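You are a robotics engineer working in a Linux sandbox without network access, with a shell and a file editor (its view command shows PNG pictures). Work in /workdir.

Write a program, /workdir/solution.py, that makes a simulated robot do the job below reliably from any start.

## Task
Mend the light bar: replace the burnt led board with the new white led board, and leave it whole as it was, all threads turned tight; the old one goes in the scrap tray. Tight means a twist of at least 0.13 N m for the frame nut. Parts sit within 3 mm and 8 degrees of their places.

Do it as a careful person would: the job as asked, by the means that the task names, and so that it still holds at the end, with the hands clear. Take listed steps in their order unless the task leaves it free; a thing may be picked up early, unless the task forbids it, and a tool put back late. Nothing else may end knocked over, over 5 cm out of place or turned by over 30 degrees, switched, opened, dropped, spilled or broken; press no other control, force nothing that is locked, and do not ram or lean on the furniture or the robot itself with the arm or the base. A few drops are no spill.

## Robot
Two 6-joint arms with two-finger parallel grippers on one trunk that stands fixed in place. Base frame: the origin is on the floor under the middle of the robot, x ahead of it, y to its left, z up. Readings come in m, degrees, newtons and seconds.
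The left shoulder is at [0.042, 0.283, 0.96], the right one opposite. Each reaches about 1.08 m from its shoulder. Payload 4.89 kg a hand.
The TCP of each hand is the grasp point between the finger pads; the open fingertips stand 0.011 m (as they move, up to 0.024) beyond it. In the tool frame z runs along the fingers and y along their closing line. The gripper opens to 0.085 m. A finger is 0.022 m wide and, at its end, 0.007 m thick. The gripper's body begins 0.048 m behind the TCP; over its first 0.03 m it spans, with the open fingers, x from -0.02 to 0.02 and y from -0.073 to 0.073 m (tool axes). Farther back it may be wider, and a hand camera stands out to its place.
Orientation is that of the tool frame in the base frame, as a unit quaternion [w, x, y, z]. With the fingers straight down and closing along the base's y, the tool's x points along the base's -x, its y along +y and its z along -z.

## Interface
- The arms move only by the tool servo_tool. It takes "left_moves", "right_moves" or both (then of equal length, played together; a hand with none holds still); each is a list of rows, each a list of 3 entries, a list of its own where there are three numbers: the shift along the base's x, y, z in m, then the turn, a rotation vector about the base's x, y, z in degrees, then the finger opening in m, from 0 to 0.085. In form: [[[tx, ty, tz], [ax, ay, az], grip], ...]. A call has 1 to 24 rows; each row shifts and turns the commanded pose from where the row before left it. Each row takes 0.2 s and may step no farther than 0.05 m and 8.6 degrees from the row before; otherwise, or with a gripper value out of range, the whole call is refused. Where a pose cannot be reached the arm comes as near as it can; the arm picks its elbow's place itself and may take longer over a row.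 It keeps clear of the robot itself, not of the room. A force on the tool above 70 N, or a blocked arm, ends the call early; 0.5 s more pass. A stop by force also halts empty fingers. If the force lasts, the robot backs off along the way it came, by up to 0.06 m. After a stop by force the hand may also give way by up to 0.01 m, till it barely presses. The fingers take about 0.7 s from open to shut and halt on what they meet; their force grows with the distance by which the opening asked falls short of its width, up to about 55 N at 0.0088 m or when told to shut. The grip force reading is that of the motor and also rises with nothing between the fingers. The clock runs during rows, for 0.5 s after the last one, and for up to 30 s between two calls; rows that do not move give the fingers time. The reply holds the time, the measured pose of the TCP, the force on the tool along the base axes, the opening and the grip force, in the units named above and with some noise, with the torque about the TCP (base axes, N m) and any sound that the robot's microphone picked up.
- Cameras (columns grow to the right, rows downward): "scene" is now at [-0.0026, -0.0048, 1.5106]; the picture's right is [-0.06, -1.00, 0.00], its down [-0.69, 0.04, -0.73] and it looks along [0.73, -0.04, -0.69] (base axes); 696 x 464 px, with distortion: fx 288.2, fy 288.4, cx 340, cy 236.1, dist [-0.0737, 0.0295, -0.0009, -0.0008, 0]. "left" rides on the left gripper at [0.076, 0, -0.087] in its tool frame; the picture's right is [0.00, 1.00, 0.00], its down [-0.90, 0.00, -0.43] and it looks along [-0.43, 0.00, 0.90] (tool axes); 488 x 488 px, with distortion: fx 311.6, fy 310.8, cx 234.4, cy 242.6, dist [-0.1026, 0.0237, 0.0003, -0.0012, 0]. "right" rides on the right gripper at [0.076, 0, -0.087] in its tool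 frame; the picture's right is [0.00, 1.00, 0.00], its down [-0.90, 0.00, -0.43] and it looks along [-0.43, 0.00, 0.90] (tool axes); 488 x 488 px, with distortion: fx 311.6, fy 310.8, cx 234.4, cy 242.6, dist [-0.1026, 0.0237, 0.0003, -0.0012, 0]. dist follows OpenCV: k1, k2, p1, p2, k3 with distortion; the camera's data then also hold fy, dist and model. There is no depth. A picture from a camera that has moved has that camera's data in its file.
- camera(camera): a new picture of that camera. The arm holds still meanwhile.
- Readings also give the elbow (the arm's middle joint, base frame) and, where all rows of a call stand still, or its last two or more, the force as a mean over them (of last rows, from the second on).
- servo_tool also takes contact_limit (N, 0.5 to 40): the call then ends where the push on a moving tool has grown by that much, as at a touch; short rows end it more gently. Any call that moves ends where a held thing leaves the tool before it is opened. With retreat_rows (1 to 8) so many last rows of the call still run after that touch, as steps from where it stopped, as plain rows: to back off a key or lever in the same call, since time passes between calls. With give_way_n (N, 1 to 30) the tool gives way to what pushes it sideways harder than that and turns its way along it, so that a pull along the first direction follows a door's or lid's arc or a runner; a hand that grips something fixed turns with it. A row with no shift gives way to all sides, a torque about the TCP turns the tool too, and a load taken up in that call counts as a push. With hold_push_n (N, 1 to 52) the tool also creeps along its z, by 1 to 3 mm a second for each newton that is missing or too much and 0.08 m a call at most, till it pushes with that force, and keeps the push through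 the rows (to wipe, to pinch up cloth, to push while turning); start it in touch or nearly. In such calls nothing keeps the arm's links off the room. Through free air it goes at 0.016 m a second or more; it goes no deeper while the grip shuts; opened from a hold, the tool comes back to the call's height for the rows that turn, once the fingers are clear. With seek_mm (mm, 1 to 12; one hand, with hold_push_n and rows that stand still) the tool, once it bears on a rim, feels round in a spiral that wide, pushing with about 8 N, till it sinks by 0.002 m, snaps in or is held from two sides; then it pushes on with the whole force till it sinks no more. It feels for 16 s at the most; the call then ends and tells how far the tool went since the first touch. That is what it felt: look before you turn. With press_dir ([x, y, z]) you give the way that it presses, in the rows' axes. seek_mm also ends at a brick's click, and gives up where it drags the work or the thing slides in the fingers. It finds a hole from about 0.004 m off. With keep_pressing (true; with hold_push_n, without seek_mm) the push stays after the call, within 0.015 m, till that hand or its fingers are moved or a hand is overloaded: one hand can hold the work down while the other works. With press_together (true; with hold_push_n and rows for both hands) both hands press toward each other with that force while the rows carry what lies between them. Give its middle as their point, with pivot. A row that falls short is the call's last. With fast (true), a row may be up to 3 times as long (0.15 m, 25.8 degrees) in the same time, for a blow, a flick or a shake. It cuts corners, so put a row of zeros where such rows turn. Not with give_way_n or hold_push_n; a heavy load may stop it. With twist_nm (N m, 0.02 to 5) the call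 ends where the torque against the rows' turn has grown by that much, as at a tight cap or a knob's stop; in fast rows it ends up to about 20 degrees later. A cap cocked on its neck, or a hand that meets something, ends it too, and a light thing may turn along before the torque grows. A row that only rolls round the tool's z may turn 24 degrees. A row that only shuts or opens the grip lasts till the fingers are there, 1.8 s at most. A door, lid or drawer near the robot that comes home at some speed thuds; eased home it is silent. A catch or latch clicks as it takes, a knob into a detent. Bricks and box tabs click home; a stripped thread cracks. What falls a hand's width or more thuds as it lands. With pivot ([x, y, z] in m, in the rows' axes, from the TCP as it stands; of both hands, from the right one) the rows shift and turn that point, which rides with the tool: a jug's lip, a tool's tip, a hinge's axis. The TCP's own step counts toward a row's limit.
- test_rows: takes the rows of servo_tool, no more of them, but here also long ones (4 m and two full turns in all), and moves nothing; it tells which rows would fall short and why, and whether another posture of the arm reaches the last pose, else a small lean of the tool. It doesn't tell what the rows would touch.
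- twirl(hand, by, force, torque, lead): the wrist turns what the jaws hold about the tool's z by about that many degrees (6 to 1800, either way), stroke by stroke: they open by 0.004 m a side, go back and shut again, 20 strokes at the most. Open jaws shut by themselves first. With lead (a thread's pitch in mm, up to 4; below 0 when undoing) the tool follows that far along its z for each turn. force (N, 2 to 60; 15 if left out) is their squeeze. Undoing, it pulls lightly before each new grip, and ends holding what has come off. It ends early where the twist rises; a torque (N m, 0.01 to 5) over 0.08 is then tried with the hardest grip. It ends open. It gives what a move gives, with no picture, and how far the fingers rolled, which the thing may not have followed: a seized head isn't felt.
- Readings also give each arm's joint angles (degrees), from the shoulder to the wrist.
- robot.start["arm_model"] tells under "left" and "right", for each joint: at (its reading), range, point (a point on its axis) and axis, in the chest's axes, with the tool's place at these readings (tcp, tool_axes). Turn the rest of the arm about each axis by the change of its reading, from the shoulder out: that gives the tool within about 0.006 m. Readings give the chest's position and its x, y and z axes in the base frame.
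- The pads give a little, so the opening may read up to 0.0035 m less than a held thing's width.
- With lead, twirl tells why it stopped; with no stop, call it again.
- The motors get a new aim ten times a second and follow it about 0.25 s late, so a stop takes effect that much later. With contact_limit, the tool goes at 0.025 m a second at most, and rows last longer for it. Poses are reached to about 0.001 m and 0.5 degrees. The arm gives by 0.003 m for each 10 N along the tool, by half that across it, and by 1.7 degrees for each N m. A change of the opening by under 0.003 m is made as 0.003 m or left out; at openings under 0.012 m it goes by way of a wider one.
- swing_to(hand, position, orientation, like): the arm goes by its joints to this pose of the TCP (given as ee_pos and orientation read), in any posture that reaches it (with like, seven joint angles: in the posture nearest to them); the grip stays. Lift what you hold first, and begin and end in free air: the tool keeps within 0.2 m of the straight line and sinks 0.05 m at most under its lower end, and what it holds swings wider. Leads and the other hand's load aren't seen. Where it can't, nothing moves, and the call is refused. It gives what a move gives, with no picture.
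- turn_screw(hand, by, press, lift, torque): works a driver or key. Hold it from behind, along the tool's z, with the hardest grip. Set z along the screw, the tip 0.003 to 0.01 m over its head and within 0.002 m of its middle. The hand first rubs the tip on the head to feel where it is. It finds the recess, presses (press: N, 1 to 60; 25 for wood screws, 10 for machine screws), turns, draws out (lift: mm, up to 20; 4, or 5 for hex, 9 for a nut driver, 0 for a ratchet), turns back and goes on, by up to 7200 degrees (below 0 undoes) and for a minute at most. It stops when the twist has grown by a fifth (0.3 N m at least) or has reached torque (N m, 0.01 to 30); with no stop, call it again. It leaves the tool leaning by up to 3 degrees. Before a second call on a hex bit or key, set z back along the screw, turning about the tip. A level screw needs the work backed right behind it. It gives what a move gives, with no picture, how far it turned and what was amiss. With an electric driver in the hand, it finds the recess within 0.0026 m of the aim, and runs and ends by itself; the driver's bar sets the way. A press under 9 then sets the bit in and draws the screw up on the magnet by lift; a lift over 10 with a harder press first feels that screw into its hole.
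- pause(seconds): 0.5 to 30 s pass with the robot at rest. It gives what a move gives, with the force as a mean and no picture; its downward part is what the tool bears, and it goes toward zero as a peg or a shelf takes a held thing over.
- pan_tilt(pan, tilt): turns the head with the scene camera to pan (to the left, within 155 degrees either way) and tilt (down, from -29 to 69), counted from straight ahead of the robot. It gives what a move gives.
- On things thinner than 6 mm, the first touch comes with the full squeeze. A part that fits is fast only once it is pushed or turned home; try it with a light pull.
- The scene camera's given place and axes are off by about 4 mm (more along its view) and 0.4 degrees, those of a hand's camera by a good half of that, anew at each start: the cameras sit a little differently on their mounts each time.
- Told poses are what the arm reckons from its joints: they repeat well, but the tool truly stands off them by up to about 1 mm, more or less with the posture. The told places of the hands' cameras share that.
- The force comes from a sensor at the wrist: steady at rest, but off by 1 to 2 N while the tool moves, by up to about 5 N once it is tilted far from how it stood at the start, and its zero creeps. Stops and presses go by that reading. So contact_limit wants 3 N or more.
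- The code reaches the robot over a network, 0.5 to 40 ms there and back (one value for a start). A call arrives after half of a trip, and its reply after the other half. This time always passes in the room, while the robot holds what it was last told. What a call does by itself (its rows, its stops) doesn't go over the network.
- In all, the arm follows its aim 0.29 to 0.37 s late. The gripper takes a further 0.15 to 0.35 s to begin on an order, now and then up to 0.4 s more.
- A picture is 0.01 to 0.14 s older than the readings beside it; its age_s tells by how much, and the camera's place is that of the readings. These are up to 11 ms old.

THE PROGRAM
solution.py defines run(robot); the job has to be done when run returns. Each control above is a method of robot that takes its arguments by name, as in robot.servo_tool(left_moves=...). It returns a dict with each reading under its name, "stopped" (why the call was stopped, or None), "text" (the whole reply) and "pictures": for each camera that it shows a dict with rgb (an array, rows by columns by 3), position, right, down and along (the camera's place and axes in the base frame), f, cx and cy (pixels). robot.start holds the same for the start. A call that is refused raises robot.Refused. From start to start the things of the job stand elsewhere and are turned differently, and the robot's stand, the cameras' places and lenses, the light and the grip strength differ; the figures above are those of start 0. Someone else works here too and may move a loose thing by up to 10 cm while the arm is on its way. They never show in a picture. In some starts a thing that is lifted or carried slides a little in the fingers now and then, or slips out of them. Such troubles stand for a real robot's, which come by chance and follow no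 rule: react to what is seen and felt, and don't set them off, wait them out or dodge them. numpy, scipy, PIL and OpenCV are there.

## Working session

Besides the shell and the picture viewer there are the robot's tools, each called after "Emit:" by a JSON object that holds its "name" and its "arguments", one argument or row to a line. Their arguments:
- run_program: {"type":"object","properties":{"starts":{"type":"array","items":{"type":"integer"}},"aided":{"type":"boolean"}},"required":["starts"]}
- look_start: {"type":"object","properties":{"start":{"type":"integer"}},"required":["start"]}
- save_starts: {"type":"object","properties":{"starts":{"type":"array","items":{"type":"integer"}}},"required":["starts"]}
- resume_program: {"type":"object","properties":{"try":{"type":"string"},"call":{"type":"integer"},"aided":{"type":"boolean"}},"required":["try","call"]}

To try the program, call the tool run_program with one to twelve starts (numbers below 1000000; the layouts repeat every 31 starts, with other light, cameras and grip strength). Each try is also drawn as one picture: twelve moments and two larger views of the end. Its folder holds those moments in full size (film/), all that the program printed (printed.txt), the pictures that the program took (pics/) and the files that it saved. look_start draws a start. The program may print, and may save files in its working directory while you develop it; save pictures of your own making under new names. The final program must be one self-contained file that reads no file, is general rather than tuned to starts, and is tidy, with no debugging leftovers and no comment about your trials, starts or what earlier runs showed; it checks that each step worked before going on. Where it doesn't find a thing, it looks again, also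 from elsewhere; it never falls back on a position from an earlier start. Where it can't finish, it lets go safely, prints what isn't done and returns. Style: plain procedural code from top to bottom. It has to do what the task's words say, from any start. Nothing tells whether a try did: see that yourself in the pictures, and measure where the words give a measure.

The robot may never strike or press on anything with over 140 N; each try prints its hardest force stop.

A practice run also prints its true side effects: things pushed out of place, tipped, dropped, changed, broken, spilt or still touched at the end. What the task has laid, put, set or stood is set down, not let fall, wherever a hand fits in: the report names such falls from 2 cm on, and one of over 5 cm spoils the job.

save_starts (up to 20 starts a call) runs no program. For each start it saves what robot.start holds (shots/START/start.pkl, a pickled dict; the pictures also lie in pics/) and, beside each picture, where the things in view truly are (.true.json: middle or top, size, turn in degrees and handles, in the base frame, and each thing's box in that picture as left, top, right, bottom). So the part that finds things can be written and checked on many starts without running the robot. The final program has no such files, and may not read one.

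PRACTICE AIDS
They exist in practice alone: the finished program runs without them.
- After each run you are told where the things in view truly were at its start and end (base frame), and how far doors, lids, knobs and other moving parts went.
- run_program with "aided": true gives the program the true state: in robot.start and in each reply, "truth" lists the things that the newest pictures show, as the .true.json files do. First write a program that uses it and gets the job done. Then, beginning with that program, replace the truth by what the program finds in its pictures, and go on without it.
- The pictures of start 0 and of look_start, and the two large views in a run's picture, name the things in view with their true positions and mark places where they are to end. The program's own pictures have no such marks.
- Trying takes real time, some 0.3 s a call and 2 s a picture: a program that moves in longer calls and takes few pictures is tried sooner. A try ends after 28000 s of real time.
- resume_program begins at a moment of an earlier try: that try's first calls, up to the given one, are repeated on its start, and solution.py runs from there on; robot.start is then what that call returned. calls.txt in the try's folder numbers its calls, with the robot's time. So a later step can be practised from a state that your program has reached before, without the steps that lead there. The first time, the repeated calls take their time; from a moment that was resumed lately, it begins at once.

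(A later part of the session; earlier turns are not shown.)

```bash
cd /workdir && md5sum solution.py final_b.py runs/047_start5042/solution.py runs/045_start5012/solution.py && python3 lint.py; python3 -m py_compile solution.py && echo compiles; cat runs/04[567]_*/printed.txt | grep -v "is tight" | sort | uniq -c; cat runs/04[567]_*/printed.txt | grep "is tight" | awk '{print $(NF-2)}' | sort -n | sed -n '1p;$p'; python3 - <<'E'
import cv2,numpy as np,glob,os
c=[]
for st,a,b in (('5039',36,60),('5041',20,44)):
    fs=sorted([f for f in glob.glob(f'runs/047_start{st}/pics/*.png') if 'scene' not in f and '/000' not in f])
    print(st,len(fs))
    for f in fs[a:b]:
        im=cv2.imread(f); im=(255*(im/255)**.8).astype(np.uint8); im=cv2.resize(im,(195,195),interpolation=cv2.INTER_AREA)
        cv2.putText(im,f'{st} {os.path.basename(f)[:3]}',(4,14),0,.45,(0,255,0),1); c.append(im)
    while len(c)%8: c.append(np.zeros_like(c[0]))
cv2.imwrite('o.png',np.vstack([np.hstack(c[i:i+8]) for i in range(0,len(c),8)]))
E
```

```text
8f9078e3582540d43e193ececd6ad5b9  solution.py
8f9078e3582540d43e193ececd6ad5b9  final_b.py
8f9078e3582540d43e193ececd6ad5b9  runs/047_start5042/solution.py
8f9078e3582540d43e193ececd6ad5b9  runs/045_start5012/solution.py
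unused top-level: ['run']
undefined: []
long: [] leftovers: []
compiles
      2 The diffuser is not in the fingers.
      3 The frame is not in the fingers.
      2 The left nut does not stand free.
      1 The left nut is not in the fingers.
     31 The light bar is mended.
0.24
0.30
5039 59
5041 59
```

View /workdir/o.png

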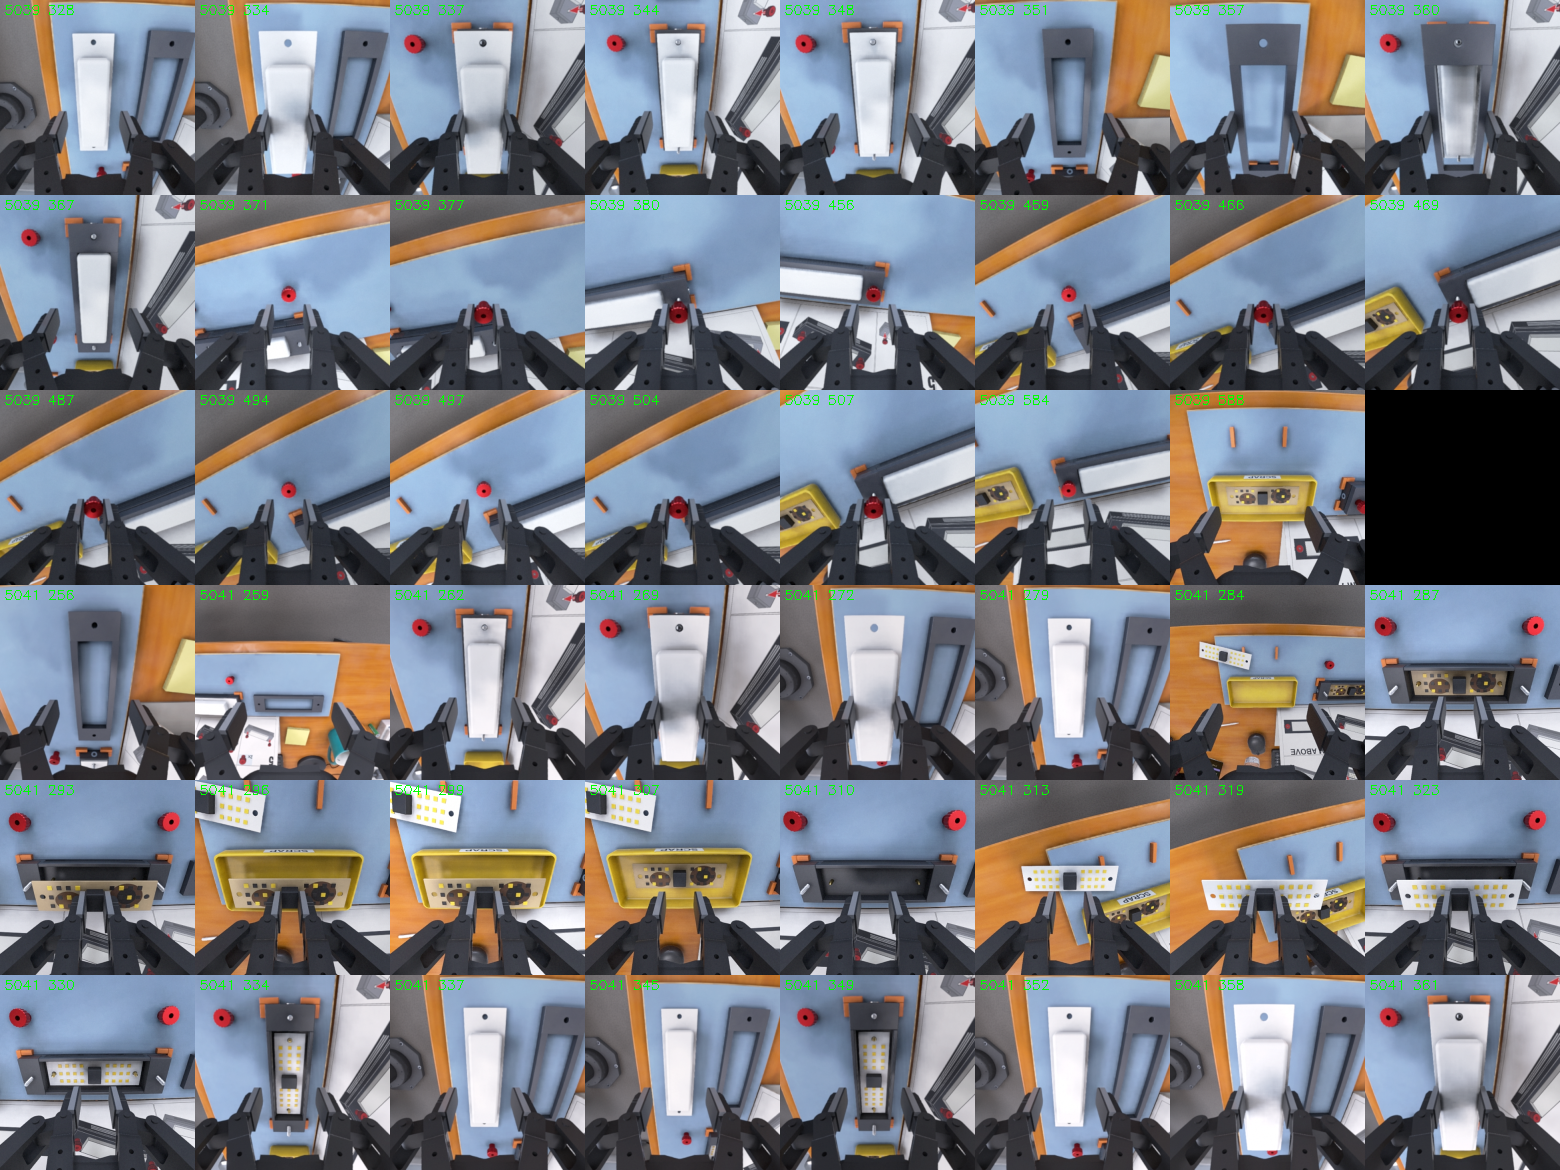

